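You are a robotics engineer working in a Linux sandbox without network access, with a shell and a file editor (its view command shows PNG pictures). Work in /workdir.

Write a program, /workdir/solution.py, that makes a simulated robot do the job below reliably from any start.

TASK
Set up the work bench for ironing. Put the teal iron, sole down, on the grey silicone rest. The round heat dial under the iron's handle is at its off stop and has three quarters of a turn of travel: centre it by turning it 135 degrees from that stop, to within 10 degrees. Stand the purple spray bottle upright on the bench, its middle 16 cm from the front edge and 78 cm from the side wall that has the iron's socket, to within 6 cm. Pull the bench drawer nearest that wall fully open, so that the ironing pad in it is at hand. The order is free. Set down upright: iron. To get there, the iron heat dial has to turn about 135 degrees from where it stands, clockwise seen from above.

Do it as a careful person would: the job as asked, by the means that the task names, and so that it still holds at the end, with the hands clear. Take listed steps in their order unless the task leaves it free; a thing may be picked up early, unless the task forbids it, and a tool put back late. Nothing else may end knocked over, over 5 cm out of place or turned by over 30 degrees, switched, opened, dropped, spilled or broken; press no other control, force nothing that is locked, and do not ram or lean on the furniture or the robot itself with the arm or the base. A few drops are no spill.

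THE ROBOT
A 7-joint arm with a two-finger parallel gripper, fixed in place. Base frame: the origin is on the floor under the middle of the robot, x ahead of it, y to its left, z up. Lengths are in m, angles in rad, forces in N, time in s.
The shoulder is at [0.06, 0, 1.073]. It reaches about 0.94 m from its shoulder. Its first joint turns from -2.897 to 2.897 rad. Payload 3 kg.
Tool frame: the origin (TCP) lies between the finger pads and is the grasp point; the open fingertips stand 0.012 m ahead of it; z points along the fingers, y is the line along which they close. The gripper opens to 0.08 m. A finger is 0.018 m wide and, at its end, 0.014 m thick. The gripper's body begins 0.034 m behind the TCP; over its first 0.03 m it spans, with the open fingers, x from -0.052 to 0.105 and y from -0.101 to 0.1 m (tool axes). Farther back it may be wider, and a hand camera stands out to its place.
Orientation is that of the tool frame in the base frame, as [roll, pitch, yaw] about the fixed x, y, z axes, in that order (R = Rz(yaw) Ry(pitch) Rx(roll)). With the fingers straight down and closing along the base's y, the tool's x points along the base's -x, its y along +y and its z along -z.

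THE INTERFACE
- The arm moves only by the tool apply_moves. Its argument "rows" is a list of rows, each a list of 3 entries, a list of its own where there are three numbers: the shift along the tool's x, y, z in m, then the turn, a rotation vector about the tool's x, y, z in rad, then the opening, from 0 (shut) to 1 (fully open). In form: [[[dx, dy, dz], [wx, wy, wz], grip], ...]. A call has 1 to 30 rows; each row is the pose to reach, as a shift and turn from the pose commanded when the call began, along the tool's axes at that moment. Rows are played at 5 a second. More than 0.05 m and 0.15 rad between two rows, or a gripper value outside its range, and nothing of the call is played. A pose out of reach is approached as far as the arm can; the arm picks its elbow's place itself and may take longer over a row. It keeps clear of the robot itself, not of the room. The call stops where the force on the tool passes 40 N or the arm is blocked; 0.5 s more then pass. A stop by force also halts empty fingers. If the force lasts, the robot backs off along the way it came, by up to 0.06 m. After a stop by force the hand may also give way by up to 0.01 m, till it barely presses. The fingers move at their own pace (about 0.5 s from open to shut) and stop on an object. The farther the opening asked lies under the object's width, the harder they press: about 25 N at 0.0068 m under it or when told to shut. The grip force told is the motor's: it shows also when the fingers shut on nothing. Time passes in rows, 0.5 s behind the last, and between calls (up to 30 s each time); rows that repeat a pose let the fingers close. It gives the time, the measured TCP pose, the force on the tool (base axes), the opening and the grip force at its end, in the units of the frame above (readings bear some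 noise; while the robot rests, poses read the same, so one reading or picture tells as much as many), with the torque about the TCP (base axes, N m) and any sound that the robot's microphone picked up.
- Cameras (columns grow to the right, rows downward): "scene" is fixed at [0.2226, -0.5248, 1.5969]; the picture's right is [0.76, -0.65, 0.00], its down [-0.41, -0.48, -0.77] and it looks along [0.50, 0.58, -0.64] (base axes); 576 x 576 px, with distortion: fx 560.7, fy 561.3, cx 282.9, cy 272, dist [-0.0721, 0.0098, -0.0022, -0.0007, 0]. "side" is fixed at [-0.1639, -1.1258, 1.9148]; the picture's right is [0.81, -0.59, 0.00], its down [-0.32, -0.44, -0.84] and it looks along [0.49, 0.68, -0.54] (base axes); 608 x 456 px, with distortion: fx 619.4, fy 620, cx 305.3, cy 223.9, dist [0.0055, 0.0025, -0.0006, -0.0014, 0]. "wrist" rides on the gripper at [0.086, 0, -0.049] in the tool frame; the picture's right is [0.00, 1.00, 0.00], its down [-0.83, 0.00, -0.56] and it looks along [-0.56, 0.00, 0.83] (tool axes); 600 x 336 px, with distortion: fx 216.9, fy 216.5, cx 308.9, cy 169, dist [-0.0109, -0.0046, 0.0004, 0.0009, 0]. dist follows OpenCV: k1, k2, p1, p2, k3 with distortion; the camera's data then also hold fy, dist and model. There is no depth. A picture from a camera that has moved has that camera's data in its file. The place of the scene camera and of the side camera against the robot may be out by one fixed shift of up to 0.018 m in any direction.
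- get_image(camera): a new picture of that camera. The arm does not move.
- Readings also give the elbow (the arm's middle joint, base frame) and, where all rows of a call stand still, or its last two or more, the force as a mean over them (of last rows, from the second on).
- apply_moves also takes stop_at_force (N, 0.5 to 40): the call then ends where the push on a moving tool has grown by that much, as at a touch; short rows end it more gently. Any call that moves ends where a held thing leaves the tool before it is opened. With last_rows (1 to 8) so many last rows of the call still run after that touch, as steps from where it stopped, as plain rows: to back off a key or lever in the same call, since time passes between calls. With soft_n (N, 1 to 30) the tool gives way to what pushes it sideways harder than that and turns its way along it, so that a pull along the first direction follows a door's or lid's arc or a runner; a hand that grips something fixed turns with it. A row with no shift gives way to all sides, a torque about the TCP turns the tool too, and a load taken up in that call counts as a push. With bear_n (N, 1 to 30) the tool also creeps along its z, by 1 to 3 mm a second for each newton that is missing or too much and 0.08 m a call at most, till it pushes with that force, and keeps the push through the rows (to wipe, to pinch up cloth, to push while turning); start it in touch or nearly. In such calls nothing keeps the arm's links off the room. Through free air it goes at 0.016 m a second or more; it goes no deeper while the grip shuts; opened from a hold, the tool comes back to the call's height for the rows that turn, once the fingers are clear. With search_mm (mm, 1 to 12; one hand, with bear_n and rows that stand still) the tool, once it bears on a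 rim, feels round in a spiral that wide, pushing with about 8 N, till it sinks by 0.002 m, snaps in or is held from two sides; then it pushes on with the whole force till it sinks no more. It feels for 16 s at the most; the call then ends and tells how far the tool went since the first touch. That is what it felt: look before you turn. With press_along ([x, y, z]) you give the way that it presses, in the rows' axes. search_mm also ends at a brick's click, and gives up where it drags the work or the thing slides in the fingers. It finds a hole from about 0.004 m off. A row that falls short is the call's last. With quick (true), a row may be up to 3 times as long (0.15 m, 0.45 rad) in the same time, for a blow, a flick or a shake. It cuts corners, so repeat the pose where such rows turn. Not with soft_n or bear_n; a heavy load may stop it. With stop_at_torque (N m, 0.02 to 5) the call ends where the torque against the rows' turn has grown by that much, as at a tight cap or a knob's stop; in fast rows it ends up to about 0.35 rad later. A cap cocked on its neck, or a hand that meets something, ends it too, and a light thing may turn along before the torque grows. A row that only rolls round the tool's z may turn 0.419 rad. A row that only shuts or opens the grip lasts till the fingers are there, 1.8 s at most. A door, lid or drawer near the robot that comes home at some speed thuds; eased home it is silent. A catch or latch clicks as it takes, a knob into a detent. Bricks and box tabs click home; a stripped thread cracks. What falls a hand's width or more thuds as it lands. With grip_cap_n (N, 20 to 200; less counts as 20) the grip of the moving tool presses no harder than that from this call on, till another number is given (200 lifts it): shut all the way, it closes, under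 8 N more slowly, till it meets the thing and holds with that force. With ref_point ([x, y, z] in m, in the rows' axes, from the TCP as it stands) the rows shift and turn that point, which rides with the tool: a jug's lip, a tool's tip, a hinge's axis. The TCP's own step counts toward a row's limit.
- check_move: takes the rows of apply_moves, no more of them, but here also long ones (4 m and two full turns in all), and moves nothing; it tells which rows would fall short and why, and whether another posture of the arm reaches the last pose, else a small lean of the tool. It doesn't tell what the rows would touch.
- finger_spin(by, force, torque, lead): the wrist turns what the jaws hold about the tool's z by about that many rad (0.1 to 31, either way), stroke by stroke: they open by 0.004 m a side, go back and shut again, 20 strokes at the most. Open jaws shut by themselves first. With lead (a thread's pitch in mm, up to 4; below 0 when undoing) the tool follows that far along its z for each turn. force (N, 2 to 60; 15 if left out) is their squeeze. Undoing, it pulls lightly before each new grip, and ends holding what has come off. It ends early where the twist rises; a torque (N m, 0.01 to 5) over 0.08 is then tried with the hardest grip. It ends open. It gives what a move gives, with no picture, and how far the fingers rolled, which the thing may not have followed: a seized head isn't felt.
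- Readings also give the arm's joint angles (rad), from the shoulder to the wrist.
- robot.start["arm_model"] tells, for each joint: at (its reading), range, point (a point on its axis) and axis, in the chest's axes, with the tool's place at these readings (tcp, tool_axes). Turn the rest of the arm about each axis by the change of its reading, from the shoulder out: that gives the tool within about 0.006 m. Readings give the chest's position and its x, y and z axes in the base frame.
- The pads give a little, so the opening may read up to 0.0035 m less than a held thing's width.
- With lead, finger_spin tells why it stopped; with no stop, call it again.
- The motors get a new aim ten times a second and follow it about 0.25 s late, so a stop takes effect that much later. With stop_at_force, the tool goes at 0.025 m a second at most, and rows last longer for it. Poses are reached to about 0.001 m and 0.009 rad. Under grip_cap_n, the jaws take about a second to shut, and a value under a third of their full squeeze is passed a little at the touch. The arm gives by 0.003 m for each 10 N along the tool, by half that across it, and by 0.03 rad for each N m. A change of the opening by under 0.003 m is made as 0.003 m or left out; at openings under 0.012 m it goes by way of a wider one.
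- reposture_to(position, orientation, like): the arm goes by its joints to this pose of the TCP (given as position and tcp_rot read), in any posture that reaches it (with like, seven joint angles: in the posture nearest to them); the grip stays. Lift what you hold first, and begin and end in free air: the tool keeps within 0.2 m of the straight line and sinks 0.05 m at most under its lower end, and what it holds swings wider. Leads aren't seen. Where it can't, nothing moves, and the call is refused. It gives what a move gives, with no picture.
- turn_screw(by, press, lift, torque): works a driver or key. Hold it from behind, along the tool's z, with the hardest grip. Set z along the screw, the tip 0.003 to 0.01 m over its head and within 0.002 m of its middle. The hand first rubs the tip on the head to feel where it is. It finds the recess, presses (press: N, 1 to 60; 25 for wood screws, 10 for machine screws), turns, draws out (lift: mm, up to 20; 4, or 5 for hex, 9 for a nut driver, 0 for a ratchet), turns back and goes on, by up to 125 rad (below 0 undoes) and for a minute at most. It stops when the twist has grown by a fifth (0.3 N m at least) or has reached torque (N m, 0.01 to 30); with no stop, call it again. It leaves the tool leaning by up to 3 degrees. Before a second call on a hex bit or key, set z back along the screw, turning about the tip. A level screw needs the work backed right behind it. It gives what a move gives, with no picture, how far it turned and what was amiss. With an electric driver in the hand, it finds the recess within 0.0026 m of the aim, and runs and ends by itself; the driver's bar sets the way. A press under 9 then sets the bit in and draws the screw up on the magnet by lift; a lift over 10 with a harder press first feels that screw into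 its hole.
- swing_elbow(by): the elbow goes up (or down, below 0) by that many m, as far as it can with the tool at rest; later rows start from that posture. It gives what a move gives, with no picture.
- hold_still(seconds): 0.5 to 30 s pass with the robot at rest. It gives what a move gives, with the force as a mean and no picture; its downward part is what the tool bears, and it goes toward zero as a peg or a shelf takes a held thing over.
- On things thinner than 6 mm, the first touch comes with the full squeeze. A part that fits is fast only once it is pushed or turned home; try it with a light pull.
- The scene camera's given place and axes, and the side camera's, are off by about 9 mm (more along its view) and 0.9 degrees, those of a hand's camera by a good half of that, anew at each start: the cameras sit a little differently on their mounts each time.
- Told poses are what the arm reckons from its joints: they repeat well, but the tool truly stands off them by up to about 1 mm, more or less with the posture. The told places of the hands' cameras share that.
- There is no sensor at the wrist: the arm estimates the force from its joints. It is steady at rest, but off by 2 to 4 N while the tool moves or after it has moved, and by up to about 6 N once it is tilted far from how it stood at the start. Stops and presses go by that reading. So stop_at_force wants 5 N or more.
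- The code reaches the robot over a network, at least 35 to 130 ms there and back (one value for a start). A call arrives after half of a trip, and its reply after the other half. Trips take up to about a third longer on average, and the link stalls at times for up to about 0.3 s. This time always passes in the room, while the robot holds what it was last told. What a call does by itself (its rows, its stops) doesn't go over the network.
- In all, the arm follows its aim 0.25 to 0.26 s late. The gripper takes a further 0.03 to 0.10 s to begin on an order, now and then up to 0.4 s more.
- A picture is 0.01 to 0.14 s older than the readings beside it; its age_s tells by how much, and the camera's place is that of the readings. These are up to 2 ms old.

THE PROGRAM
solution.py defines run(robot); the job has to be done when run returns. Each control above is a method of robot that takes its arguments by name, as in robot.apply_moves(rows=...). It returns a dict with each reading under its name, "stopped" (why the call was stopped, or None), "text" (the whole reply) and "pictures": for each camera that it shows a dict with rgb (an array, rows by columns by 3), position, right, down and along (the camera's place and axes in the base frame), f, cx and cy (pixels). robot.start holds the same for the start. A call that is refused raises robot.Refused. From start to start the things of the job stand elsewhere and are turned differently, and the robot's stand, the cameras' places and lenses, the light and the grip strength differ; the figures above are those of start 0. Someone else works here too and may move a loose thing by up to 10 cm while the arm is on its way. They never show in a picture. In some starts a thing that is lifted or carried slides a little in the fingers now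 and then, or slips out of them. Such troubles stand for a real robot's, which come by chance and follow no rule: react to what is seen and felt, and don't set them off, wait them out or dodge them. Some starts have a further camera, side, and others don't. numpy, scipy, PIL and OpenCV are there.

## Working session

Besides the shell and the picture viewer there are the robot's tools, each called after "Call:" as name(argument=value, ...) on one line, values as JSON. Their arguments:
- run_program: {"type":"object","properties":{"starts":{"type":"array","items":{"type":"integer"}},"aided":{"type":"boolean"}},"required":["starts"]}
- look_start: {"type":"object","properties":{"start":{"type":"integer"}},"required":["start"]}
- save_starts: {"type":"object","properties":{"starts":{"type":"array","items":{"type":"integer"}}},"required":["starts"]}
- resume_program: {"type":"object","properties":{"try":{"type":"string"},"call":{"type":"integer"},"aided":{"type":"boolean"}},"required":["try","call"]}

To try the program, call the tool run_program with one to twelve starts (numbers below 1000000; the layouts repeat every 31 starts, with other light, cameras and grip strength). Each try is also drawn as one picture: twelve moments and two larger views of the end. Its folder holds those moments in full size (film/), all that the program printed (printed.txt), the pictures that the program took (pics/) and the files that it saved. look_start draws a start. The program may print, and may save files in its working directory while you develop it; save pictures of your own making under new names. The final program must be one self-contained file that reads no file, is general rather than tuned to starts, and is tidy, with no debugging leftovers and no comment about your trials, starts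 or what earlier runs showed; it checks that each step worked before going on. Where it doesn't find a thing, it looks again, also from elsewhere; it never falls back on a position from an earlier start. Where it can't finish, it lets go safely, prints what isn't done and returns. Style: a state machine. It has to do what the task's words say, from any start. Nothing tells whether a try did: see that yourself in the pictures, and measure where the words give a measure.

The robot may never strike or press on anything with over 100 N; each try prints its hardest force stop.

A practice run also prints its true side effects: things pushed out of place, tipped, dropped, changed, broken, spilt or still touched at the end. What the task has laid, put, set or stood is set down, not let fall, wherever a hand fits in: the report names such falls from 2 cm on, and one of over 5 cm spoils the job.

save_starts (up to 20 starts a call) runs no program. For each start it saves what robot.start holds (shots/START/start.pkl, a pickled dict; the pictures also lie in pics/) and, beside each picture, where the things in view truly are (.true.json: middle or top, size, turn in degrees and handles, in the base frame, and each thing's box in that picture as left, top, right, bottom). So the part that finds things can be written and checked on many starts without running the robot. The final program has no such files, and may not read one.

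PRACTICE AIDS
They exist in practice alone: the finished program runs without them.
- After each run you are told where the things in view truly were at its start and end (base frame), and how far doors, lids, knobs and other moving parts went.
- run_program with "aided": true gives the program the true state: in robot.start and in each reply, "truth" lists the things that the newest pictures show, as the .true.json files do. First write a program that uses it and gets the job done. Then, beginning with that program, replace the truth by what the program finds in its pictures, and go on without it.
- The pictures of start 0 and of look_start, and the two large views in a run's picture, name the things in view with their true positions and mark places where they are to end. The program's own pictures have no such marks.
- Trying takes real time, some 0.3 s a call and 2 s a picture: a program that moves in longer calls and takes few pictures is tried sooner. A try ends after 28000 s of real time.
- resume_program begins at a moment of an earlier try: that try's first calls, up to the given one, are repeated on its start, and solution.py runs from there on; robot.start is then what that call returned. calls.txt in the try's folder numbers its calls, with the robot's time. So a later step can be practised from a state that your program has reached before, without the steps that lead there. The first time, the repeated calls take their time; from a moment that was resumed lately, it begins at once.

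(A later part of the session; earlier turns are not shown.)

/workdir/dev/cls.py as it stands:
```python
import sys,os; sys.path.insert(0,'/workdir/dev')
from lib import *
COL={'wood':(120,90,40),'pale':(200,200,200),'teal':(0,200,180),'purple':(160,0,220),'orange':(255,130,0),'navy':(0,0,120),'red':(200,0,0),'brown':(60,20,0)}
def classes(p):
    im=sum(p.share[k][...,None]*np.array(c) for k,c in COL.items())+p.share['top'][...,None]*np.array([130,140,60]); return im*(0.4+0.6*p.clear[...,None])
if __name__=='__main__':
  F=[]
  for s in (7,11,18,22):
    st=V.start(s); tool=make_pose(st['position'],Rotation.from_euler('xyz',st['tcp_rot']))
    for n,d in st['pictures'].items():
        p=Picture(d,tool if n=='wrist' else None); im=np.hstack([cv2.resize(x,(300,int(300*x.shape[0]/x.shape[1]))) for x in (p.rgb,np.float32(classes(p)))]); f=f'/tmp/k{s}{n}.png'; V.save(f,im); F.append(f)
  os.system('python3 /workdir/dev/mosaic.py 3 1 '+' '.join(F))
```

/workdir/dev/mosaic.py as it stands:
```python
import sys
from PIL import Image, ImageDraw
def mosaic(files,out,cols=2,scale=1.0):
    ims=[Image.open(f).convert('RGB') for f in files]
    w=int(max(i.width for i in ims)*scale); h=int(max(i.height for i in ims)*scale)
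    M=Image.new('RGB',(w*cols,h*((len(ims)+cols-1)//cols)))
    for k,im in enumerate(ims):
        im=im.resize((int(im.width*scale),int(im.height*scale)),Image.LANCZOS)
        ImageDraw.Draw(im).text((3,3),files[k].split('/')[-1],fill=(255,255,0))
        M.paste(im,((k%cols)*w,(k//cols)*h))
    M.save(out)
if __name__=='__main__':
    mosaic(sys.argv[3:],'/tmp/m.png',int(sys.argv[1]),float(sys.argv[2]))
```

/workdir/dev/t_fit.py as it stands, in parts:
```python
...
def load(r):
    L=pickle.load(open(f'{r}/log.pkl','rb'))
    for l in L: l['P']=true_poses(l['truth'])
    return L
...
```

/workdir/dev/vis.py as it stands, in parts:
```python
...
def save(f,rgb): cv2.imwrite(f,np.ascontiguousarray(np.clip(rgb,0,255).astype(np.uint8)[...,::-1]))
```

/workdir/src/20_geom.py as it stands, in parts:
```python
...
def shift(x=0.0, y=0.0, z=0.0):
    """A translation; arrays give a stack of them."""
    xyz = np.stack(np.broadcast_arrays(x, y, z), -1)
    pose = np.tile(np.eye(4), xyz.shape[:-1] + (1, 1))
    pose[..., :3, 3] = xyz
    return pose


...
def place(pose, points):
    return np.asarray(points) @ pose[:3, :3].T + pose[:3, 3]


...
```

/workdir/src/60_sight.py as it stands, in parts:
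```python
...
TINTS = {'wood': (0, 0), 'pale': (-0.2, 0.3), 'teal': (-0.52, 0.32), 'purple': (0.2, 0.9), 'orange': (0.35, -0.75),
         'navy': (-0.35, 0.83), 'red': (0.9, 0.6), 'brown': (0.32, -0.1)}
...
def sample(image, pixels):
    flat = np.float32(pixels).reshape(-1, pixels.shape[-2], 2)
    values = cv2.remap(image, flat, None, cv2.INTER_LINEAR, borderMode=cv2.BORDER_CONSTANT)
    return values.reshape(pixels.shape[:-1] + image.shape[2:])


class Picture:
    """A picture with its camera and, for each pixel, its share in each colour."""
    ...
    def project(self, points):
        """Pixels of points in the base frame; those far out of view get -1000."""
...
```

```bash
cd /workdir; cat src/60_sight.py src/65_sight.py
```

```text
# ---------------------------------------------------------------- seeing

# Tints (log red/green, log blue/green) against that of the bench top, which takes out a camera's colour cast.
WOOD_TINT = (0.23, -0.38)
TINTS = {'wood': (0, 0), 'pale': (-0.2, 0.3), 'teal': (-0.52, 0.32), 'purple': (0.2, 0.9), 'orange': (0.35, -0.75),
         'navy': (-0.35, 0.83), 'red': (0.9, 0.6), 'brown': (0.32, -0.1)}

# A convex piece of a thing, given by level rings of points. Without a colour it only hides what is behind it.
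Part = namedtuple('Part', 'colour rings')


def mirrored(z, *half):
    return np.array([(x, y, z) for x, y in half] + [(x, -y, z) for x, y in half[::-1]])


def oblong(z, first, last, half_width):
    return mirrored(z, (first, half_width), (last, half_width))


def oval(z, half_length, half_width):
    angles = np.arange(16) * np.pi / 8
    return np.c_[half_length * np.cos(angles), half_width * np.sin(angles), np.full(16, z)]


def cuboid(colour, first, last, half_width, bottom, top):
    return Part(colour, [oblong(z, first, last, half_width) for z in (bottom, top)])


MODELS = {
    'bench': [Part('top', [np.array([(x, y, 0) for x in np.linspace(0, TOP_DEPTH, 24) for y in np.linspace(-TOP_LENGTH, 0, 40)])])],
    'rest': [Part('pale', [oblong(z, -0.147, 0.147, 0.07) for z in (0, 0.009)])],
    'iron': [Part('teal', [mirrored(0.008, (0.138, 0.002), (0.10, 0.021), (0.06, 0.036), (0.01, 0.048), (-0.05, 0.055), (-0.10, 0.0565), (-0.14, 0.055)),
                           mirrored(0.04, (0.125, 0.002), (0.10, 0.015), (0.06, 0.03), (0.01, 0.042), (-0.05, 0.049), (-0.10, 0.05), (-0.138, 0.049)),
                           mirrored(0.06, (0.098, 0.002), (0.06, 0.022), (0.01, 0.033), (-0.05, 0.04), (-0.10, 0.041), (-0.137, 0.04)),
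                           mirrored(0.074, (0.058, 0.012), (0, 0.023), (-0.06, 0.03), (-0.135, 0.032))]),
             cuboid(None, -0.135, -0.1, 0.016, 0.07, 0.13), cuboid(None, -0.11, 0.06, 0.016, 0.112, 0.148),
             Part(None, [oblong(0.06, 0.06, 0.098, 0.016), oblong(0.13, 0.035, 0.07, 0.016)])],
    'bottle': [Part('purple', [oval(0.004, 0.039, 0.025), oval(0.09, 0.04, 0.026), oval(0.145, 0.014, 0.014)]),
               Part('pale', [oblong(0.19, -0.04, 0.045, 0.012), oblong(0.225, -0.025, 0.045, 0.012)]),
               Part('orange', [oval(0.162, 0.015, 0.015), oval(0.185, 0.015, 0.015)]),
               cuboid('orange', 0.045, 0.059, 0.008, 0.205, 0.222), cuboid(None, 0.025, 0.05, 0.007, 0.15, 0.19)],
}
OPEN_FINGERS = [np.array([(x, side * y, z) for x in (-0.014, 0.014) for y, z in ((0.035, 0.016), (0.055, 0.016), (0.035, -0.012), (0.048, -0.04), (0.075, -0.04))])
                for side in (-1, 1)]


def sample(image, pixels):
    flat = np.float32(pixels).reshape(-1, pixels.shape[-2], 2)
    values = cv2.remap(image, flat, None, cv2.INTER_LINEAR, borderMode=cv2.BORDER_CONSTANT)
    return values.reshape(pixels.shape[:-1] + image.shape[2:])


class Picture:
    """A picture with its camera and, for each pixel, its share in each colour."""

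    def __init__(self, data, tool=None):
        self.rgb = np.float32(data['rgb'])
        self.on_wrist = tool is not None
        self.told = self.camera = make_pose(data['position'], Rotation.from_matrix(np.transpose([data['right'], data['down'], data['along']])))
        self.focal, self.centre = np.array([data['f'], data.get('fy', data['f'])]), np.array([data['cx'], data['cy']])
        self.distortion = data.get('dist', np.zeros(5))
        self.clear = np.zeros(self.rgb.shape[:2], np.float32)
        self.clear[4:-4, 4:-4] = 1
        if self.on_wrist:
            self.clear *= 1 - self.cover([place(tool, finger) for finger in OPEN_FINGERS])

        logs = np.log(cv2.GaussianBlur(self.rgb, (0, 0), 0.9) + 4)
        tint, self.light = logs[..., ::2] - logs[..., 1:2], logs[..., 1]
        wood = np.array(WOOD_TINT)
        for width in (0.1, 0.1, 0.07, 0.07, 0.05, 0.05):
            weight = np.exp(2 * self.light[::4, ::4] - ((tint[::4, ::4] - wood) ** 2).sum(-1) / (2 * width ** 2)) + 1e-12
            wood = np.average(tint[::4, ::4], (0, 1), weight)
        misfit = np.array([((tint - wood - colour) ** 2).sum(-1) for colour in TINTS.values()])
        shares = np.exp((misfit.min(0) - misfit) / 0.02)
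        self.share = dict(zip(TINTS, np.float32(shares / shares.sum(0))))
        lit = np.clip((self.light - np.average(self.light[::4, ::4], weights=weight) + 0.7) / 0.3, 0, 1)
        self.share['top'] = np.float32(self.share['wood'] * lit) + sum(self.share[name] for name in ('teal', 'purple', 'navy', 'red'))
        self.tint, self.wood = tint, wood

    def project(self, points):
        """Pixels of points in the base frame; those far out of view get -1000."""
        local = (points - self.camera[:3, 3]) @ self.camera[:3, :3]
        x, y = (local[..., i] / np.maximum(local[..., Z], 1e-4) for i in (X, Y))
        r2 = x * x + y * y
        k1, k2, p1, p2, k3 = self.distortion
        gain = 1 + r2 * (k1 + r2 * (k2 + r2 * k3))
        bent = np.stack([x * gain + 2 * p1 * x * y + p2 * (r2 + 2 * x * x), y * gain + p1 * (r2 + 2 * y * y) + 2 * p2 * x * y], -1)
        in_view = (local[..., Z] > 0.01) & (r2 < 1.6 * ((self.centre / self.focal) ** 2).sum())
        return np.where(in_view[..., None], bent * self.focal + self.centre, -1000)

    def hull(self, points):
        """Those of the points that make up their outline, in order, and their pixels."""
        pixels = self.project(points)
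        points, pixels = points[pixels[:, 0] > -1000], pixels[pixels[:, 0] > -1000]
        order = cv2.convexHull(np.float32(pixels), returnPoints=False)[:, 0] if len(points) > 2 else []
        return points[order], pixels[order]

    def cover(self, solids):
        """A mask of what the convex solids cover."""
        mask = np.zeros(self.rgb.shape[:2], np.uint8)
        for solid in solids:
            pixels = self.hull(solid)[1]
            if len(pixels):
                cv2.fillConvexPoly(mask, np.int32(pixels.round()), 1)
        return np.float32(mask)

    def edges(self, parts, pose, hidden, reach):
        """Points on the parts' outlines, the edges found within reach pixels of them, their normals, and the share found."""
        solids = [place(pose, np.vstack(part.rings)) for part in parts]
        found, wanted = [np.zeros((0, 7))], 0
        for index, part in enumerate(parts):
            corners, pixels = self.hull(solids[index])
            if part.colour is None or len(corners) < 3:
                continue
            sides = np.roll(corners, -1, 0) - corners
            lengths = np.r_[0, np.cumsum(np.linalg.norm(np.roll(pixels, -1, 0) - pixels, axis=1))]
            spots = np.interp(np.arange(2, lengths[-1], 4), lengths, np.arange(len(lengths)))
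            side = spots.astype(int)
            points = corners[side] + (spots - side)[:, None] * sides[side]
            at = self.project(points)
            normals = (self.project(points + 1e-3 * sides[side]) - at)[:, ::-1] * (1, -1)
            normals /= np.linalg.norm(normals, axis=1, keepdims=True) + 1e-12
            free = self.clear * (1 - hidden) * (1 - self.cover(solids[:index] + solids[index + 1:]))
            seen = sample(free, at[:, None] + np.array([-3, 0, 3])[:, None] * normals[:, None]).min(1) > 0.5 if len(at) else []
            if np.any(seen):
                edge, sharp = self.step_near(self.share[part.colour], at[seen], normals[seen], reach)
                found.append(np.c_[place(np.linalg.inv(pose), points[seen]), edge, normals[seen]][sharp])
                wanted += np.sum(seen)
        return np.vstack(found), wanted

    def step_near(self, share, pixels, normals, reach):
        """Where a colour ends along each normal, to a fraction of a pixel, and whether it ends clearly."""
        offsets = np.arange(-reach, reach + 0.1, 0.5)
        line = np.arange(-reach - 3, reach + 3.1, 0.5)
        profile = sample(share, pixels[:, None] + line[:, None] * normals[:, None])
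        drop = np.lib.stride_tricks.sliding_window_view(profile, 13, axis=1) @ np.sign(np.arange(6, -7, -1)) / 6
        offset = offsets[np.argmax(drop - 0.1 * np.abs(offsets) / reach, 1)]
        for _ in range(2):
            colours = sample(self.rgb, pixels[:, None] + (offset[:, None] + np.arange(-3, 3.1, 0.5))[..., None] * normals[:, None])
            outside = colours[:, -3:].mean(1, keepdims=True)
            contrast = colours[:, :3].mean(1, keepdims=True) - outside
            inside = ((colours[:, 2:-2] - outside) * contrast).sum(-1) / ((contrast ** 2).sum(-1) + 1e-6)
            offset = offset + 4.5 * (np.clip(inside, 0, 1).mean(1) - 0.5)
        return pixels + offset[:, None] * normals, drop.max(1) > 0.55


def scan(name, pictures, frame, xs, ys, headings, hidden=()):
    """The place and heading on a level grid at which the pictures show most of a thing's colours, and that share."""
    parts = [part for part in MODELS[name] if part.colour]
    cell = xs[1] - xs[0]
    radius = int(max(np.linalg.norm(ring[:, :2], axis=1).max() for part in parts for ring in part.rings) / cell) + 4
    wide_x, wide_y = (np.arange(-radius, len(axis) + radius) * cell + axis[0] for axis in (xs, ys))
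    masks = [picture.clear * (1 - picture.cover(hidden)) for picture in pictures]
    layers = []
    for part in parts:
        for ring in part.rings:
            grid = place(frame, shift(wide_x, wide_y[:, None], ring[0, Z])[..., :3, 3])
            votes = np.sum([sample(np.dstack([2 * picture.share[part.colour] - 1, np.ones_like(mask)]) * mask[..., None], picture.project(grid))
                            for picture, mask in zip(pictures, masks)], 0)
            layers.append((ring, np.float32(votes[..., 0] / np.maximum(votes[..., 1], 1))))
    best = (-np.inf, None)
    for angle in headings:
        score = 0
        for ring, votes in layers:
            kernel = np.zeros((2 * radius + 1,) * 2, np.uint8)
            corners = cv2.convexHull(np.int32(16 * (place(turn(Z, angle), ring)[:, :2] / cell + radius)))
            cv2.fillConvexPoly(kernel, corners, 1, shift=4)
            weights = kernel / kernel.sum()
            if name in ('bench', 'rest'):  # flat things also need a border of another colour
                inner, outer = kernel - cv2.erode(kernel, np.ones((7, 7))), cv2.dilate(kernel, np.ones((7, 7))) - kernel
                weights = (weights + inner / inner.sum() - outer / outer.sum()) / 3
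            score = score + cv2.filter2D(votes, -1, weights)[radius:-radius, radius:-radius] / len(layers)
        row, column = np.unravel_index(score.argmax(), score.shape)
        best = max(best, (score[row, column], frame @ shift(xs[column], ys[row]) @ turn(Z, angle)), key=lambda pair: pair[0])
    return best


def solids(name, pose):
    return [place(pose, np.vstack(part.rings)) for part in MODELS[name]]


class Sight:
    """Finds things in pictures, and learns from them how the wrist camera sits on its mount."""

    def __init__(self):
        self.mount = np.zeros(6)
        self.certainty = np.diag(1 / np.array([0.003, 0.003, 0.007, 0.007, 0.007, 0.007]))

    def aim(self, pictures, mount=None):
        mount = self.mount if mount is None else mount
        correction = make_pose(mount[:3], Rotation.from_rotvec(mount[3:]))
        for picture in pictures:
            if picture.on_wrist:
                picture.camera = picture.told @ correction

    def rough_bench(self, pictures):
        self.aim(pictures)
        grid = np.arange(-1.3, 1.5, 0.025)
        score, pose = scan('bench', pictures, shift(z=TOP_HEIGHT), grid, grid, np.arange(-90, 91, 3) * DEG)
        return pose if score > 0.2 else None

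    def rough(self, name, pictures, bench):
        """Searches the whole of the bench's front half for a thing."""
        self.aim(pictures)
        headings = np.arange(0, 180 if name == 'rest' else 360, 7.5) * DEG
        score, pose = scan(name, pictures, bench, np.arange(0, 0.6, 0.006), np.arange(-1.1, -0.02, 0.006), headings)
        return pose if score > 0.3 else None

    def fit(self, poses, pictures, others):
        """Fits the things' outlines to the pictures' edges; gives the poses that the edges bear out."""
        names = list(poses)

        def moved(values):
            return {name: poses[name] @ shift(x, y) @ turn(Z, angle) for name, (x, y, angle) in zip(names, values[6:].reshape(-1, 3))}

        def misses(values):
            self.aim(pictures, values[:6])
            now = moved(values)
            return [((picture.project(place(now[name], edges[:, :3])) - edges[:, 3:5]) * edges[:, 5:]).sum(1)
                    for name, picture, edges, _ in matches]

        def residuals(values, scale):
            # Neighbouring edge points share their errors, so an outline counts as some 16 of them.
            soft = [miss / (1 + (miss / scale) ** 2) ** 0.4 * 4 / np.sqrt(len(miss) + 16) for miss in misses(values)]
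            return np.concatenate(soft + [self.certainty @ (values[:6] - self.mount), values[6:] / 0.1])

        values = np.r_[self.mount, np.zeros(3 * len(names))]
        for reach in (14, 7, 4, 3):
            self.aim(pictures, values[:6])
            everything = {**others, **moved(values)}
            matches = []
            for name in names:
                in_front = [solid for other in ('iron', 'bottle') if other != name and other in everything
                            for solid in solids(other, everything[other])]
                matches += [(name, picture, *picture.edges(MODELS[name], everything[name], picture.cover(in_front), reach))
                            for picture in pictures]
            result = least_squares(residuals, values, args=(reach / 3,), x_scale=0.003, max_nfev=8)
            values = result.x

        good, wanted = dict.fromkeys(names, 0), dict.fromkeys(names, 0)
        for (name, _, _, count), miss in zip(matches, misses(values)):
            good[name] += np.sum(np.abs(miss) < 2)
            wanted[name] += count
        found = {name: pose for name, pose in moved(values).items() if good[name] > max(20, 0.4 * wanted[name])}
        self.report = {name: (good[name], wanted[name]) for name in names}; self.matches = matches; self.last = moved(values)
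        if len(found) == len(names):
            spread = np.linalg.inv(result.jac.T @ result.jac)[:6, :6]
            self.mount, self.certainty = values[:6], np.linalg.cholesky(np.linalg.inv(spread)).T
        return found
```

```bash
cd /workdir; cat dev/aided1.py dev/lib.py dev/t_fit.py dev/ovl.py
```

```text
import pickle, time
def true_poses(T):
    P={}
    if 'work bench' in T:
        b=T['work bench']; P['bench']=shift(*b['top'])@turn(Z,(b['yaw']-90)*DEG)@shift(-0.46,0.78)
    for n,k,off in (('iron','iron',0),('rest','silicone iron rest',0),('bottle','small spray bottle',-0.010)):
        if k in T:
            t=T[k]; P[n]=shift(*t['centre'][:2],t['foot_top_z'][0])@turn(Z,(t['yaw']+(180 if n!='rest' else 90))*DEG)@shift(off)
    return P
def run(robot):
    np.set_printoptions(precision=3,suppress=True,linewidth=200)
    import io,sys; out=sys.stdout; buf=sys.stdout=io.StringIO()
    D=Driver(robot); S=Scene(); LOG=[]; T={}
    def learn(r):
        T.update({t['name']:t for t in r['truth']}); S.poses.update(true_poses(T))
        if 'left bench drawer' in T: S.pulled=T['left bench drawer']['now']
    def snap(tag,cam='wrist'):
        r=robot.get_image(camera=cam); old=dict(S.poses); learn(r)
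        for k in old:
            if distance(old[k],S.poses[k])>0.003: print('   moved',k,(S.poses[k]-old[k])[:3,3],tag)
        LOG.append(dict(tag=tag,cam=cam,pic=dict(r['pictures'][cam]),pose=D.pose,w=D.width,truth=dict(T),seen=[t['name'] for t in r['truth']]))
    def say(*a):
        r=D.readings; print('%.0f'%r['time'],*a,'F',r['contact_force'],'M',r['ft_torque'],'w',r['grip_width'],r['grasp_force'],(r['stopped'] or '')[:60],r.get('sound') or '')
    def plan(task,op,tries=1200): return D.arm.search(*task,D.joints,op,tries)
    def look(tag,*a,**k):
        p=plan(S.view(*a,**k),0.08,600)
        if p is None: print('no view',tag); return
        D.travel(p.joints[0],S.boxes()); snap(tag)
    def bearing(pt): return np.arctan2(pt[1],pt[0]-0.06)
    def close(name,h):
        c=place(S.poses[name],(0,0,h))
        for k in (-0.7,0.7): look(name,c,(0.26,0.36),(45*DEG,70*DEG),bearing(c)+k,0.6)
    def carry(name,mk,op):
        for _ in range(3):
            p=plan(mk(),op); old=S.poses[name]; print(name,p.choice)
            D.travel(p.joints[0],S.boxes()); snap('pre_'+name)
            if distance(old,S.poses[name])<0.004: break
        D.grip(op); D.follow(p.poses[1],step=0.01); D.grip(0); say('grip')
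        D.follow(p.poses[2],step=0.008); say('lift'); snap('lift_'+name)
        t=T['iron' if name=='iron' else 'small spray bottle']; print('   tilt',t['tilt'],t['foot_top_z'])
        why=D.follow(p.poses[3:-2],step=0.012,twist=0.06); say('over',D.joints-p.joints[-3]); snap('over_'+name)
        t=T['iron' if name=='iron' else 'small spray bottle']; print('   tilt',t['tilt'],t['foot_top_z'])
        if not why: D.follow(shift(z=-0.003)@p.poses[-2],step=0.002,stop_at_force=9); say('down',(D.pose-p.poses[-2])[:3,3])
        D.grip(op); D.advance(-0.07,step=0.02); D.grip(0.08); snap('post_'+name)
    learn(robot.start)
    if 'bench' not in S.poses: snap('x','scene'); snap('x')
    try:
        B=S.poses['bench']
        for tg in ((0.15,-0.6,0),(0.15,-0.25,0)): look('survey',place(B,tg),(0.40,0.52),(60*DEG,85*DEG),heading(B),0.6,level=True)
        close('bottle',0.11); carry('bottle',S.carry_bottle,0.07); close('bottle',0.11)
        close('rest',0); close('iron',0.05); carry('iron',lambda:S.carry_iron(True),0.07); close('iron',0.05)
        for rnd in range(4):
            p=plan(S.stroke_dial(),0.0); side=np.floor(p.choice[0])
            look('dial',place(S.poses['iron'],DIAL),(0.15,0.2),(46*DEG,56*DEG),heading(S.poses['iron'])+np.pi*(side-0.5),0.35)
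            now=T['iron heat dial']['now']; print('dial',now,p.choice)
            left=135-now
            if abs(left)<4 or rnd==3: break
            if rnd==0: left=min(left,30+60*abs(np.sin(robot.start['position'][0]*1000)))
            D.grip(0); D.travel(p.joints[0],S.boxes())
            n=int(abs(left)/50)+1; L=np.sign(left)*(abs(left)/n/2.6+2)/1000
            for k in range(n):
                a=p.poses[1]@shift(y=-L/2); D.follow(a@shift(z=0.004),step=0.02)
                D.advance(0.018,step=0.002,stop_at_force=6); dep=between(a,D.pose)[0][2]-0.012; learn(D.readings); d0=T['iron heat dial']['now']; y0=between(a,D.pose)[0][1]
                D.follow(D.pose@shift(y=L),step=0.002,bear_n=8); learn(D.readings); d1=T['iron heat dial']['now']; e=between(a,D.pose)[0]*1000
                D.advance(-0.012); learn(D.readings); print('  stroke %.1f depth %.1f %.1f y %.1f %.1f'%(L*1000,dep*1000,e[2]-12,y0*1000,e[1]),d0,d1,T['iron heat dial']['now'])
            D.follow(p.poses[0]); D.grip(0.08)
        why=None
        for rnd in range(4):
            bar=place(B,np.array(BAR)-[S.pulled,0,0])
            look('drawer',bar,(0.2,0.35),(30*DEG,60*DEG),heading(B),0.9)
            if why: break
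            for until in (0.34,0.26,0.2,0.14,0.08):
                p=plan(S.pull_drawer(until),0.035) if until>S.pulled+0.01 else None
                if p: break
            print('drawer',until,p.choice)
            D.grip(0.035); D.travel(p.joints[0],S.boxes()); snap('pre_drawer')
            D.follow(p.poses[1],step=0.004,stop_at_force=10); say('in'); D.grip(0); say('grip')
            D.follow(shift(*(-0.015*B[:3,0]))@D.pose,step=0.003); learn(D.readings); say('pull',S.pulled)
            why=D.follow(p.poses[2:10],step=0.02,stop_at_force=10); learn(D.readings); say('end',S.pulled,'tcp %.4f'%(BAR[0]-(np.linalg.inv(B)@D.pose)[0,3]),D.joints-p.joints[9])
            D.grip(0.035); D.advance(-0.05,step=0.02); snap('post_drawer'); D.grip(0.08)
        for tg in ((0.15,-0.6,0),(0.0,-0.3,0)): look('final',place(B,tg),(0.40,0.52),(60*DEG,85*DEG),heading(B),0.6,level=True)
    except (Setback,robot.Refused,AttributeError) as e:
        import traceback; traceback.print_exc(); say('FAIL',e,D.joints); print(D.readings['text'])
    finally: pickle.dump(LOG,open('log.pkl','wb')); sys.stdout=out; open('out.txt','w').write(buf.getvalue()); print([l for l in buf.getvalue().split('\n') if 'FAIL' in l or ' end ' in l])
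"""loads src parts into one namespace"""
import glob as _g, sys as _s
_s.path.insert(0,'/workdir/dev')
import vis as V
for _f in sorted(_g.glob('/workdir/src/*.py')): exec(compile(open(_f).read(),_f,'exec'))
np.set_printoptions(precision=3,suppress=True,linewidth=200)
def true_poses(T):
    P={}
    if 'work bench' in T:
        b=T['work bench']; P['bench']=shift(*b['top'])@turn(Z,(b['yaw']-90)*DEG)@shift(-0.46,0.78)
    for n,k,off in (('iron','iron',0),('rest','silicone iron rest',0),('bottle','small spray bottle',-0.010)):
        if k in T:
            t=T[k]; P[n]=shift(*t['centre'][:2],t['foot_top_z'][0])@turn(Z,(t['yaw']+(180 if n!='rest' else 90))*DEG)@shift(off)
    return P
from lib import *
import time,pickle,sys,glob
def load(r):
    L=pickle.load(open(f'{r}/log.pkl','rb'))
    for l in L: l['P']=true_poses(l['truth'])
    return L
def err(n,P,T):
    e=np.linalg.inv(T)@P; h=wrap(heading(e),np.pi if n=='rest' else 2*np.pi)
    return '%s(%.1f %.1f %.1f)'%(n[:2],e[0,3]*1000,e[1,3]*1000,h/DEG)
def groups(L):
    G=[]
    for l in L:
        if l['cam']!='wrist': continue
        if G and G[-1][0]['tag']==l['tag'] and len(G[-1])<2 and l['tag'] not in('dial','drawer'): G[-1].append(l)
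        else: G.append([l])
    return G
if __name__=='__main__':
  for r in sys.argv[1:]:
    L=load(r); S=Sight(); print(r); K={}
    for g in groups(L):
        tag=g[0]['tag']; T=g[0]['P']; t=time.time()
        if tag in('survey','final'): names=['bench','rest','iron','bottle']
        elif tag in('bottle','iron','rest'): names=[tag]
        elif tag in('pre_bottle','pre_iron','dial'): names=[tag[4:] if tag!='dial' else 'iron']
        else: continue
        pics=[Picture(l['pic'],l['pose']) for l in g]; P={}
        for n in names:
            if n=='bench': P[n]=K['bench']=S.rough_bench(pics) if 'bench' not in K else K['bench']
            else:
                P[n]=S.rough(n,pics,K['bench'])
                if P[n] is None: print('  no',n,end=''); del P[n]
                else: P[n][2,3]=T[n][2,3]
        if not P: print(); continue
        F=S.fit(P,pics,K); K.update(F)
        print('  %-10s'%tag,*[err(n,S.last[n],T[n])+('%d/%d'%S.report[n])+('' if n in F else 'BAD') for n in P],(S.mount*1000).round(1) if tag in('survey','final') else '','t%.1f'%(time.time()-t) if tag=='survey' else '')
from t_fit import *
from cls import classes
import os
def overlay(p,P,names,mode=0,k=2):
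    im=cv2.resize(np.float32(classes(p) if mode else p.rgb),None,fx=k,fy=k,interpolation=cv2.INTER_CUBIC).clip(0,255).astype(np.uint8); U=[]
    for n in names:
        for part,s in zip(MODELS[n],solids(n,P[n])):
            h=p.hull(s)[1]
            if len(h): cv2.polylines(im,[np.int32((h+.5)*k*16-8)],True,(255,0,0) if part.colour else (0,0,255),1,cv2.LINE_AA,4); U.append(h)
    c=np.vstack(U); c=((c.min(0)+c.max(0))/2*k).astype(int); x=np.clip(c[0]-225,0,im.shape[1]-450); y=np.clip(c[1]-200,0,im.shape[0]-400)
    return im[y:y+400,x:x+450]
if __name__=='__main__':
    F=[]
    for r,tags in (('009_start6',[('bottle',0),('pre_bottle',0),('iron',0),('dial',0)]),('010_start21',[('bottle',3),('iron',1),('pre_iron',0),('iron',3)])):
        L=load('../runs/'+r); S=Sight()
        for g in groups(L):
            if g[0]['tag'] in('survey','rest','final'): S.fit({n:g[0]['P'][n] for n in('bench','rest')},[Picture(l['pic'],l['pose']) for l in g],g[0]['P'])
        for mode in (0,1):
          for t,i in tags:
            l=[l for l in L if l['tag']==t][i]; p=Picture(l['pic'],l['pose']); S.aim([p]); n='bottle' if 'bottle' in t else 'iron'
            f=f'/tmp/o{len(F)}.png'; V.save(f,overlay(p,l['P'],[n],mode)); F.append(f)
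    os.system('python3 mosaic.py 4 0.9 '+' '.join(F))
```

```bash
cd /workdir/dev; cat cls.py vis.py mosaic.py; python3 ovl.py; ls ../runs
```

```text
import sys,os; sys.path.insert(0,'/workdir/dev')
from lib import *
COL={'wood':(120,90,40),'pale':(200,200,200),'teal':(0,200,180),'purple':(160,0,220),'orange':(255,130,0),'navy':(0,0,120),'red':(200,0,0),'brown':(60,20,0)}
def classes(p):
    im=sum(p.share[k][...,None]*np.array(c) for k,c in COL.items())+p.share['top'][...,None]*np.array([130,140,60]); return im*(0.4+0.6*p.clear[...,None])
if __name__=='__main__':
  F=[]
  for s in (7,11,18,22):
    st=V.start(s); tool=make_pose(st['position'],Rotation.from_euler('xyz',st['tcp_rot']))
    for n,d in st['pictures'].items():
        p=Picture(d,tool if n=='wrist' else None); im=np.hstack([cv2.resize(x,(300,int(300*x.shape[0]/x.shape[1]))) for x in (p.rgb,np.float32(classes(p)))]); f=f'/tmp/k{s}{n}.png'; V.save(f,im); F.append(f)
  os.system('python3 /workdir/dev/mosaic.py 3 1 '+' '.join(F))
import numpy as np, cv2, pickle, json, glob, os
from scipy.spatial.transform import Rotation as Rot
def truth(s):
    T={}
    for f in glob.glob(f'/workdir/shots/{s}/pics/*.true.json'):
        for t in json.load(open(f))['things']: T[t['name']]=t
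    return T
def start(s): return pickle.load(open(f'/workdir/shots/{s}/start.pkl','rb'))
def bench_frame(s):
    b=truth(s%31)['work bench']; a=np.radians(b['yaw']-90)
    R=Rot.from_euler('z',a).as_matrix()
    return np.array(b['top'])+R@[-0.43,0.72,0],R
class Cam:
    def __init__(s,pic,dp=np.zeros(3),dw=np.zeros(3)):
        s.pic=pic; s.rgb=pic['rgb']; R=np.column_stack([pic['right'],pic['down'],pic['along']])
        R=Rot.from_matrix(R).as_matrix()
        s.p=np.array(pic['position'])+R@dp; s.R=R@Rot.from_rotvec(dw).as_matrix()
        s.f=np.array([pic['f'],pic.get('fy',pic['f'])]); s.c=np.array([pic['cx'],pic['cy']]); s.d=np.array(pic.get('dist',np.zeros(5)))
    def proj(s,P):
        Q=(np.asarray(P)-s.p)@s.R; z=np.maximum(Q[...,2],1e-6); x=np.clip(Q[...,0]/z,-2,2); y=np.clip(Q[...,1]/z,-2,2)
        k1,k2,p1,p2,k3=s.d; r2=x*x+y*y; g=1+r2*(k1+r2*(k2+r2*k3))
        return np.stack([x*g+2*p1*x*y+p2*(r2+2*x*x),y*g+p1*(r2+2*y*y)+2*p2*x*y],-1)*s.f+s.c
    def ray(s,px):
        K=np.array([[s.f[0],0,s.c[0]],[0,s.f[1],s.c[1]],[0,0,1]])
        n=cv2.undistortPoints(np.asarray(px,float).reshape(-1,1,2),K,s.d).reshape(-1,2)
        return np.c_[n,np.ones(len(n))]@s.R.T
    def sample(s,P,img=None):
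        uv=s.proj(P).astype(np.float32); img=s.rgb if img is None else img
        ok=(uv[...,0]>=0)&(uv[...,1]>=0)&(uv[...,0]<=img.shape[1]-1)&(uv[...,1]<=img.shape[0]-1)&(((np.asarray(P)-s.p)@s.R[:,2])>0.01)
        return cv2.remap(img,uv[...,0],uv[...,1],cv2.INTER_LINEAR),ok
def save(f,rgb): cv2.imwrite(f,np.ascontiguousarray(np.clip(rgb,0,255).astype(np.uint8)[...,::-1]))
import sys
from PIL import Image, ImageDraw
def mosaic(files,out,cols=2,scale=1.0):
    ims=[Image.open(f).convert('RGB') for f in files]
    w=int(max(i.width for i in ims)*scale); h=int(max(i.height for i in ims)*scale)
    M=Image.new('RGB',(w*cols,h*((len(ims)+cols-1)//cols)))
    for k,im in enumerate(ims):
        im=im.resize((int(im.width*scale),int(im.height*scale)),Image.LANCZOS)
        ImageDraw.Draw(im).text((3,3),files[k].split('/')[-1],fill=(255,255,0))
        M.paste(im,((k%cols)*w,(k//cols)*h))
    M.save(out)
if __name__=='__main__':
    mosaic(sys.argv[3:],'/tmp/m.png',int(sys.argv[1]),float(sys.argv[2]))
003_start1
004_start1
005_start1
006_start1
007_start1
008_start8
009_start6
010_start0
010_start16
010_start21
010_start29
010_start4
010_start9
```

View /tmp/m.png

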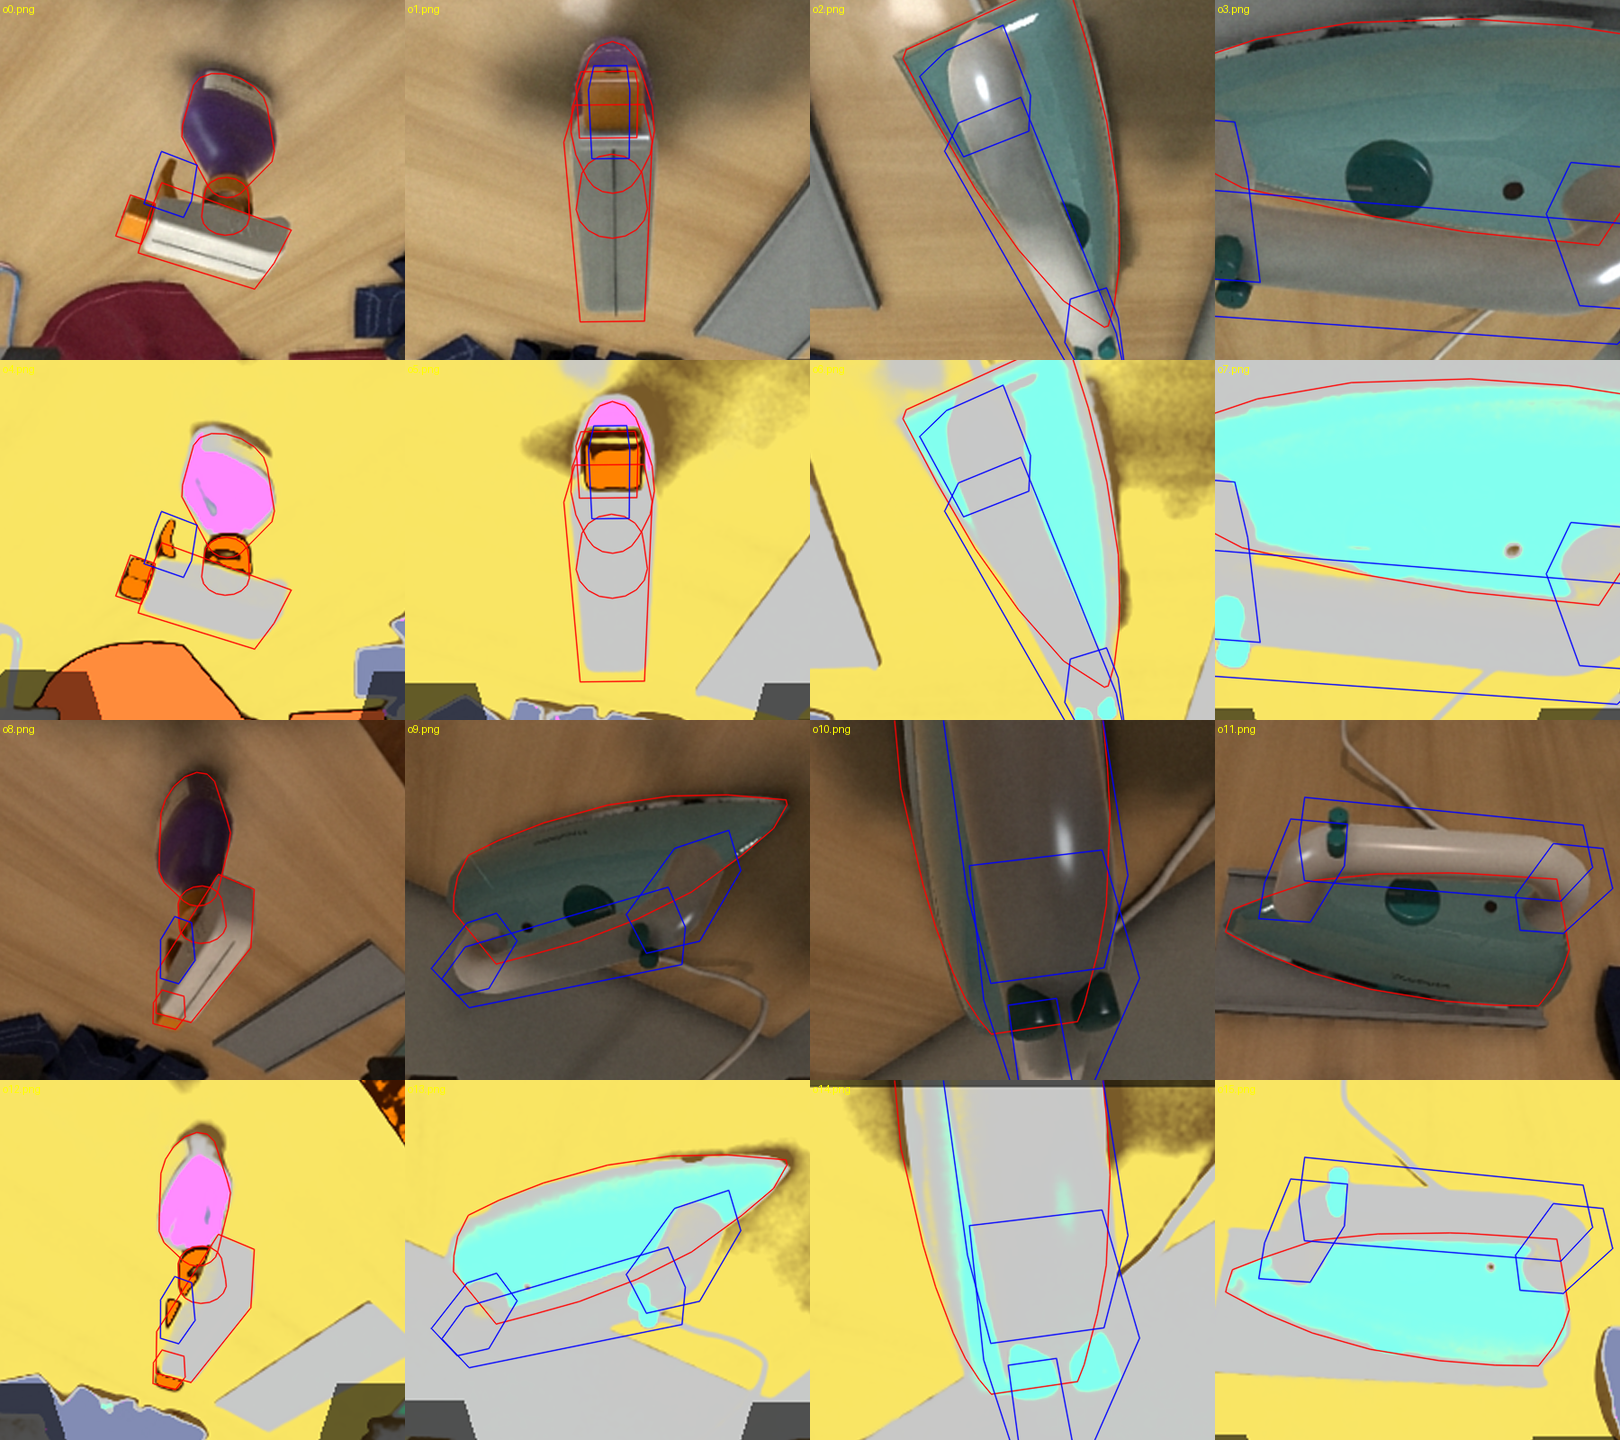

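View /workdir/start0/pics/000_scene.png

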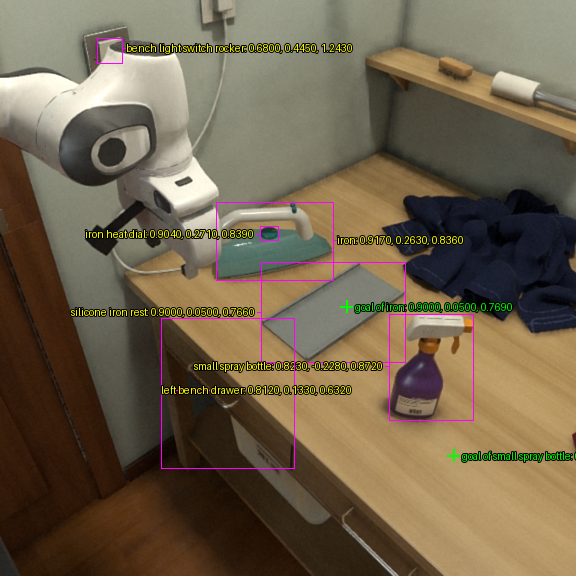

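```bash
cd /workdir && python3 - <<'E'
import re
p='src/60_sight.py'; s=open(p).read()
s=s.replace("""TINTS = {'wood': (0, 0), 'pale': (-0.2, 0.3), 'teal': (-0.52, 0.32), 'purple': (0.2, 0.9), 'orange': (0.35, -0.75),
         'navy': (-0.35, 0.83), 'red': (0.9, 0.6), 'brown': (0.32, -0.1)}""",
"""TINTS = {'wood': [(0, 0)], 'pale': [(-0.22, 0.35), (-0.13, 0.23)], 'teal': [(-0.5, 0.32), (-0.38, 0.26), (-0.24, 0.15)],
         'dial': [(-0.9, 0.34), (-1.25, 0.34)], 'purple': [(0.22, 0.9), (0.05, 0.62), (0.1, 0.38)], 'orange': [(0.3, -0.75)],
         'navy': [(-0.35, 0.83), (-0.3, 0.62)], 'red': [(0.9, 0.6), (0.55, 0.4)], 'brown': [(0.32, -0.1)]}""")
s=s.replace("""misfit = np.array([((tint - wood - colour) ** 2).sum(-1) for colour in TINTS.values()])
        shares = np.exp((misfit.min(0) - misfit) / 0.02)""","""misfit = np.array([np.min([((tint - wood - shade) ** 2).sum(-1) for shade in shades], 0) for shades in TINTS.values()])
        shares = np.exp((misfit.min(0) - misfit) / 0.01)""")
s=s.replace("('teal', 'purple', 'navy', 'red'))","('teal', 'dial', 'purple', 'navy', 'red'))")
open(p,'w').write(s)
p='dev/cls.py'; s=open(p).read()
s=s.replace("'teal':(0,200,180),","'teal':(0,200,180),'dial':(0,90,0),").replace("+p.share['top'][...,None]*np.array([130,140,60])","")
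open(p,'w').write(s)
E
cd dev; cat > show.py <<'E'
from t_fit import *
from cls import classes
import os
F=[]
for a in sys.argv[2:]:
    r,t,i=a.split(':'); L=load('../runs/'+r); l=[l for l in L if l['tag']==t][int(i)]; p=Picture(l['pic'],l['pose'])
    f=f'/tmp/s{len(F)}_{t}.png'; V.save(f,np.vstack([p.rgb,classes(p)]) if sys.argv[1]=='1' else p.rgb); F.append(f)
os.system('python3 mosaic.py 3 0.85 '+' '.join(F))
E
python3 show.py 1 009_start6:survey:1 010_start21:survey:1 010_start4:dial:0 010_start9:iron:3 010_start16:survey:0 010_start29:bottle:0
```

```text
(no output)
```

View /tmp/m.png

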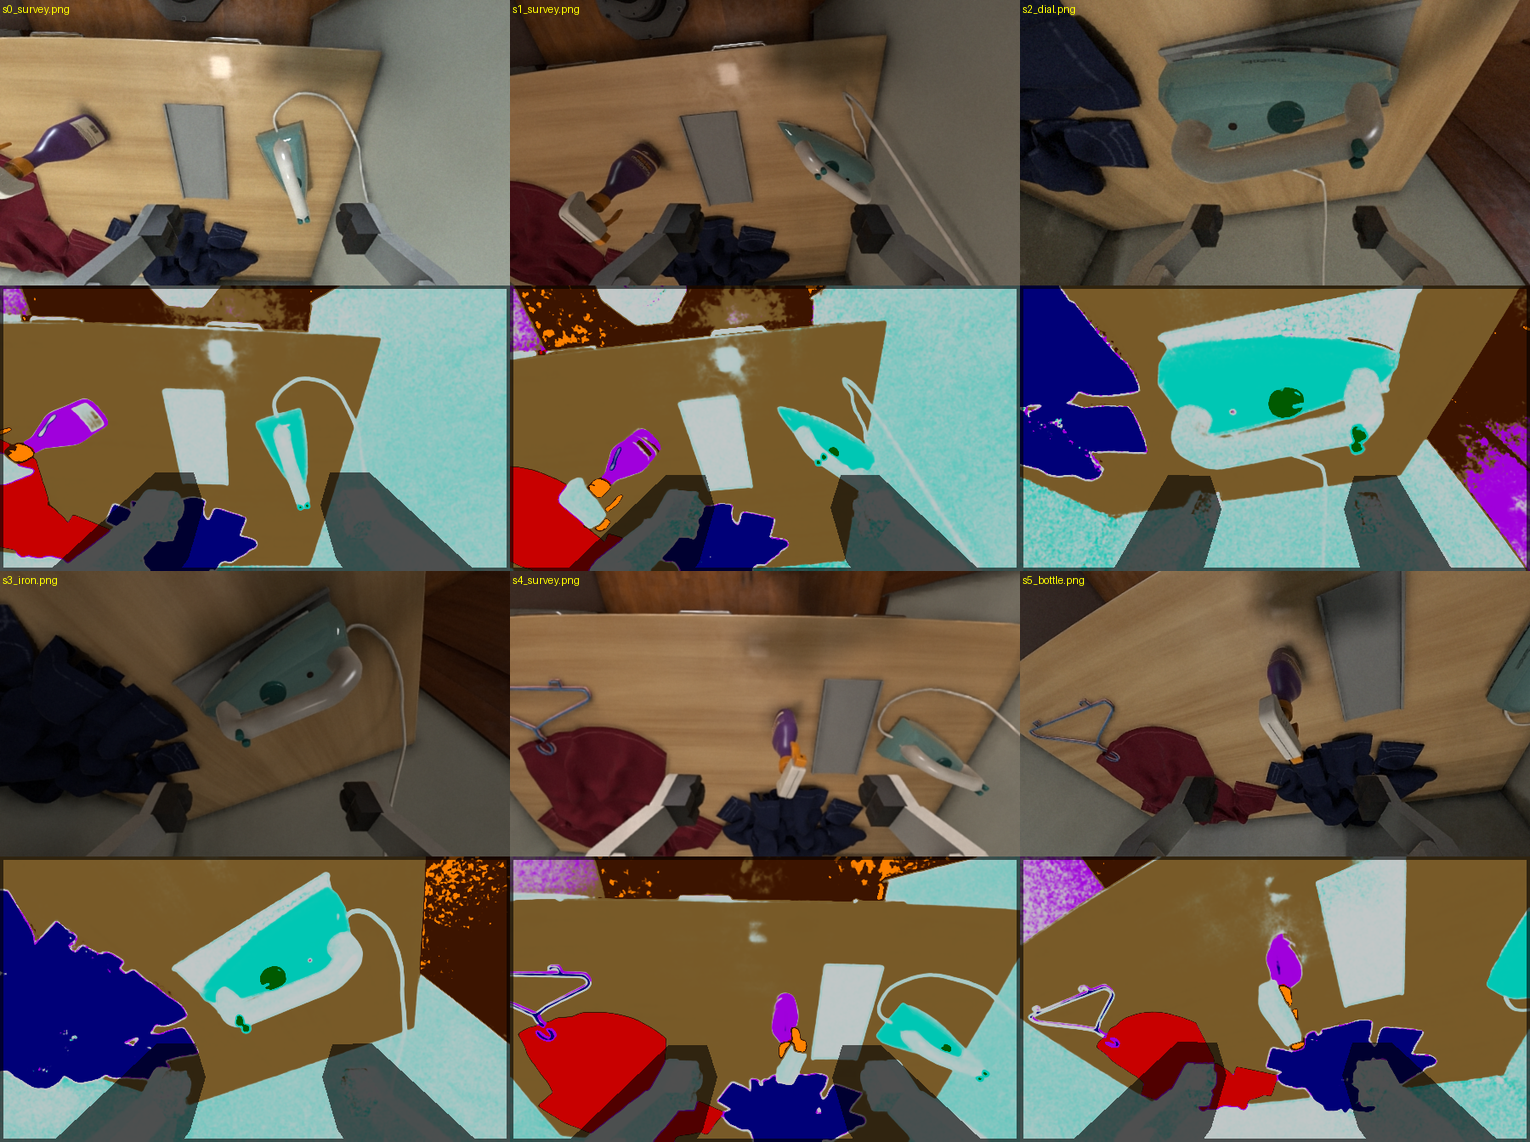

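```bash
cd /workdir/dev; cat > wall.py <<'E'
from t_fit import *
for r in sorted(glob.glob('../runs/0[01][09]_start*')):
    L=load(r); out=[]
    for l in [l for l in L if l['tag']=='survey'][1:]+[l for l in L if l['tag']=='dial'][:1]:
        p=Picture(l['pic'],l['pose']); B=l['P']['bench']
        g=place(B,shift(np.linspace(0.05,0.6,20),0,np.linspace(0.15,0.4,20)[:,None])[...,:3,3]); px=p.project(g); ok=sample(p.clear,px)>0.5
        if ok.sum()>10: t=sample(np.float32(p.tint-p.wood),px)[ok]; out.append((np.median(t,0),t.std(0)))
    print(r,*out)
E
python3 wall.py
```

```text
../runs/009_start6 (array([-0.206,  0.266], dtype=float32), array([0.006, 0.006], dtype=float32)) (array([-0.208,  0.275], dtype=float32), array([0.008, 0.009], dtype=float32))
../runs/010_start0 (array([-0.194,  0.255], dtype=float32), array([0.01 , 0.011], dtype=float32)) (array([-0.193,  0.251], dtype=float32), array([0.006, 0.006], dtype=float32))
../runs/010_start16 (array([-0.218,  0.259], dtype=float32), array([0.005, 0.007], dtype=float32)) (array([-0.217,  0.271], dtype=float32), array([0.005, 0.007], dtype=float32))
../runs/010_start21 (array([-0.218,  0.265], dtype=float32), array([0.008, 0.009], dtype=float32)) (array([-0.201,  0.245], dtype=float32), array([0.005, 0.006], dtype=float32))
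../runs/010_start29 (array([-0.205,  0.254], dtype=float32), array([0.007, 0.008], dtype=float32)) (array([-0.203,  0.262], dtype=float32), array([0.007, 0.014], dtype=float32))
../runs/010_start4 (array([-0.211,  0.261], dtype=float32), array([0.011, 0.014], dtype=float32)) (array([-0.199,  0.264], dtype=float32), array([0.009, 0.008], dtype=float32))
../runs/010_start9 (array([-0.216,  0.271], dtype=float32), array([0.012, 0.009], dtype=float32)) (array([-0.201,  0.267], dtype=float32), array([0.008, 0.006], dtype=float32))
```

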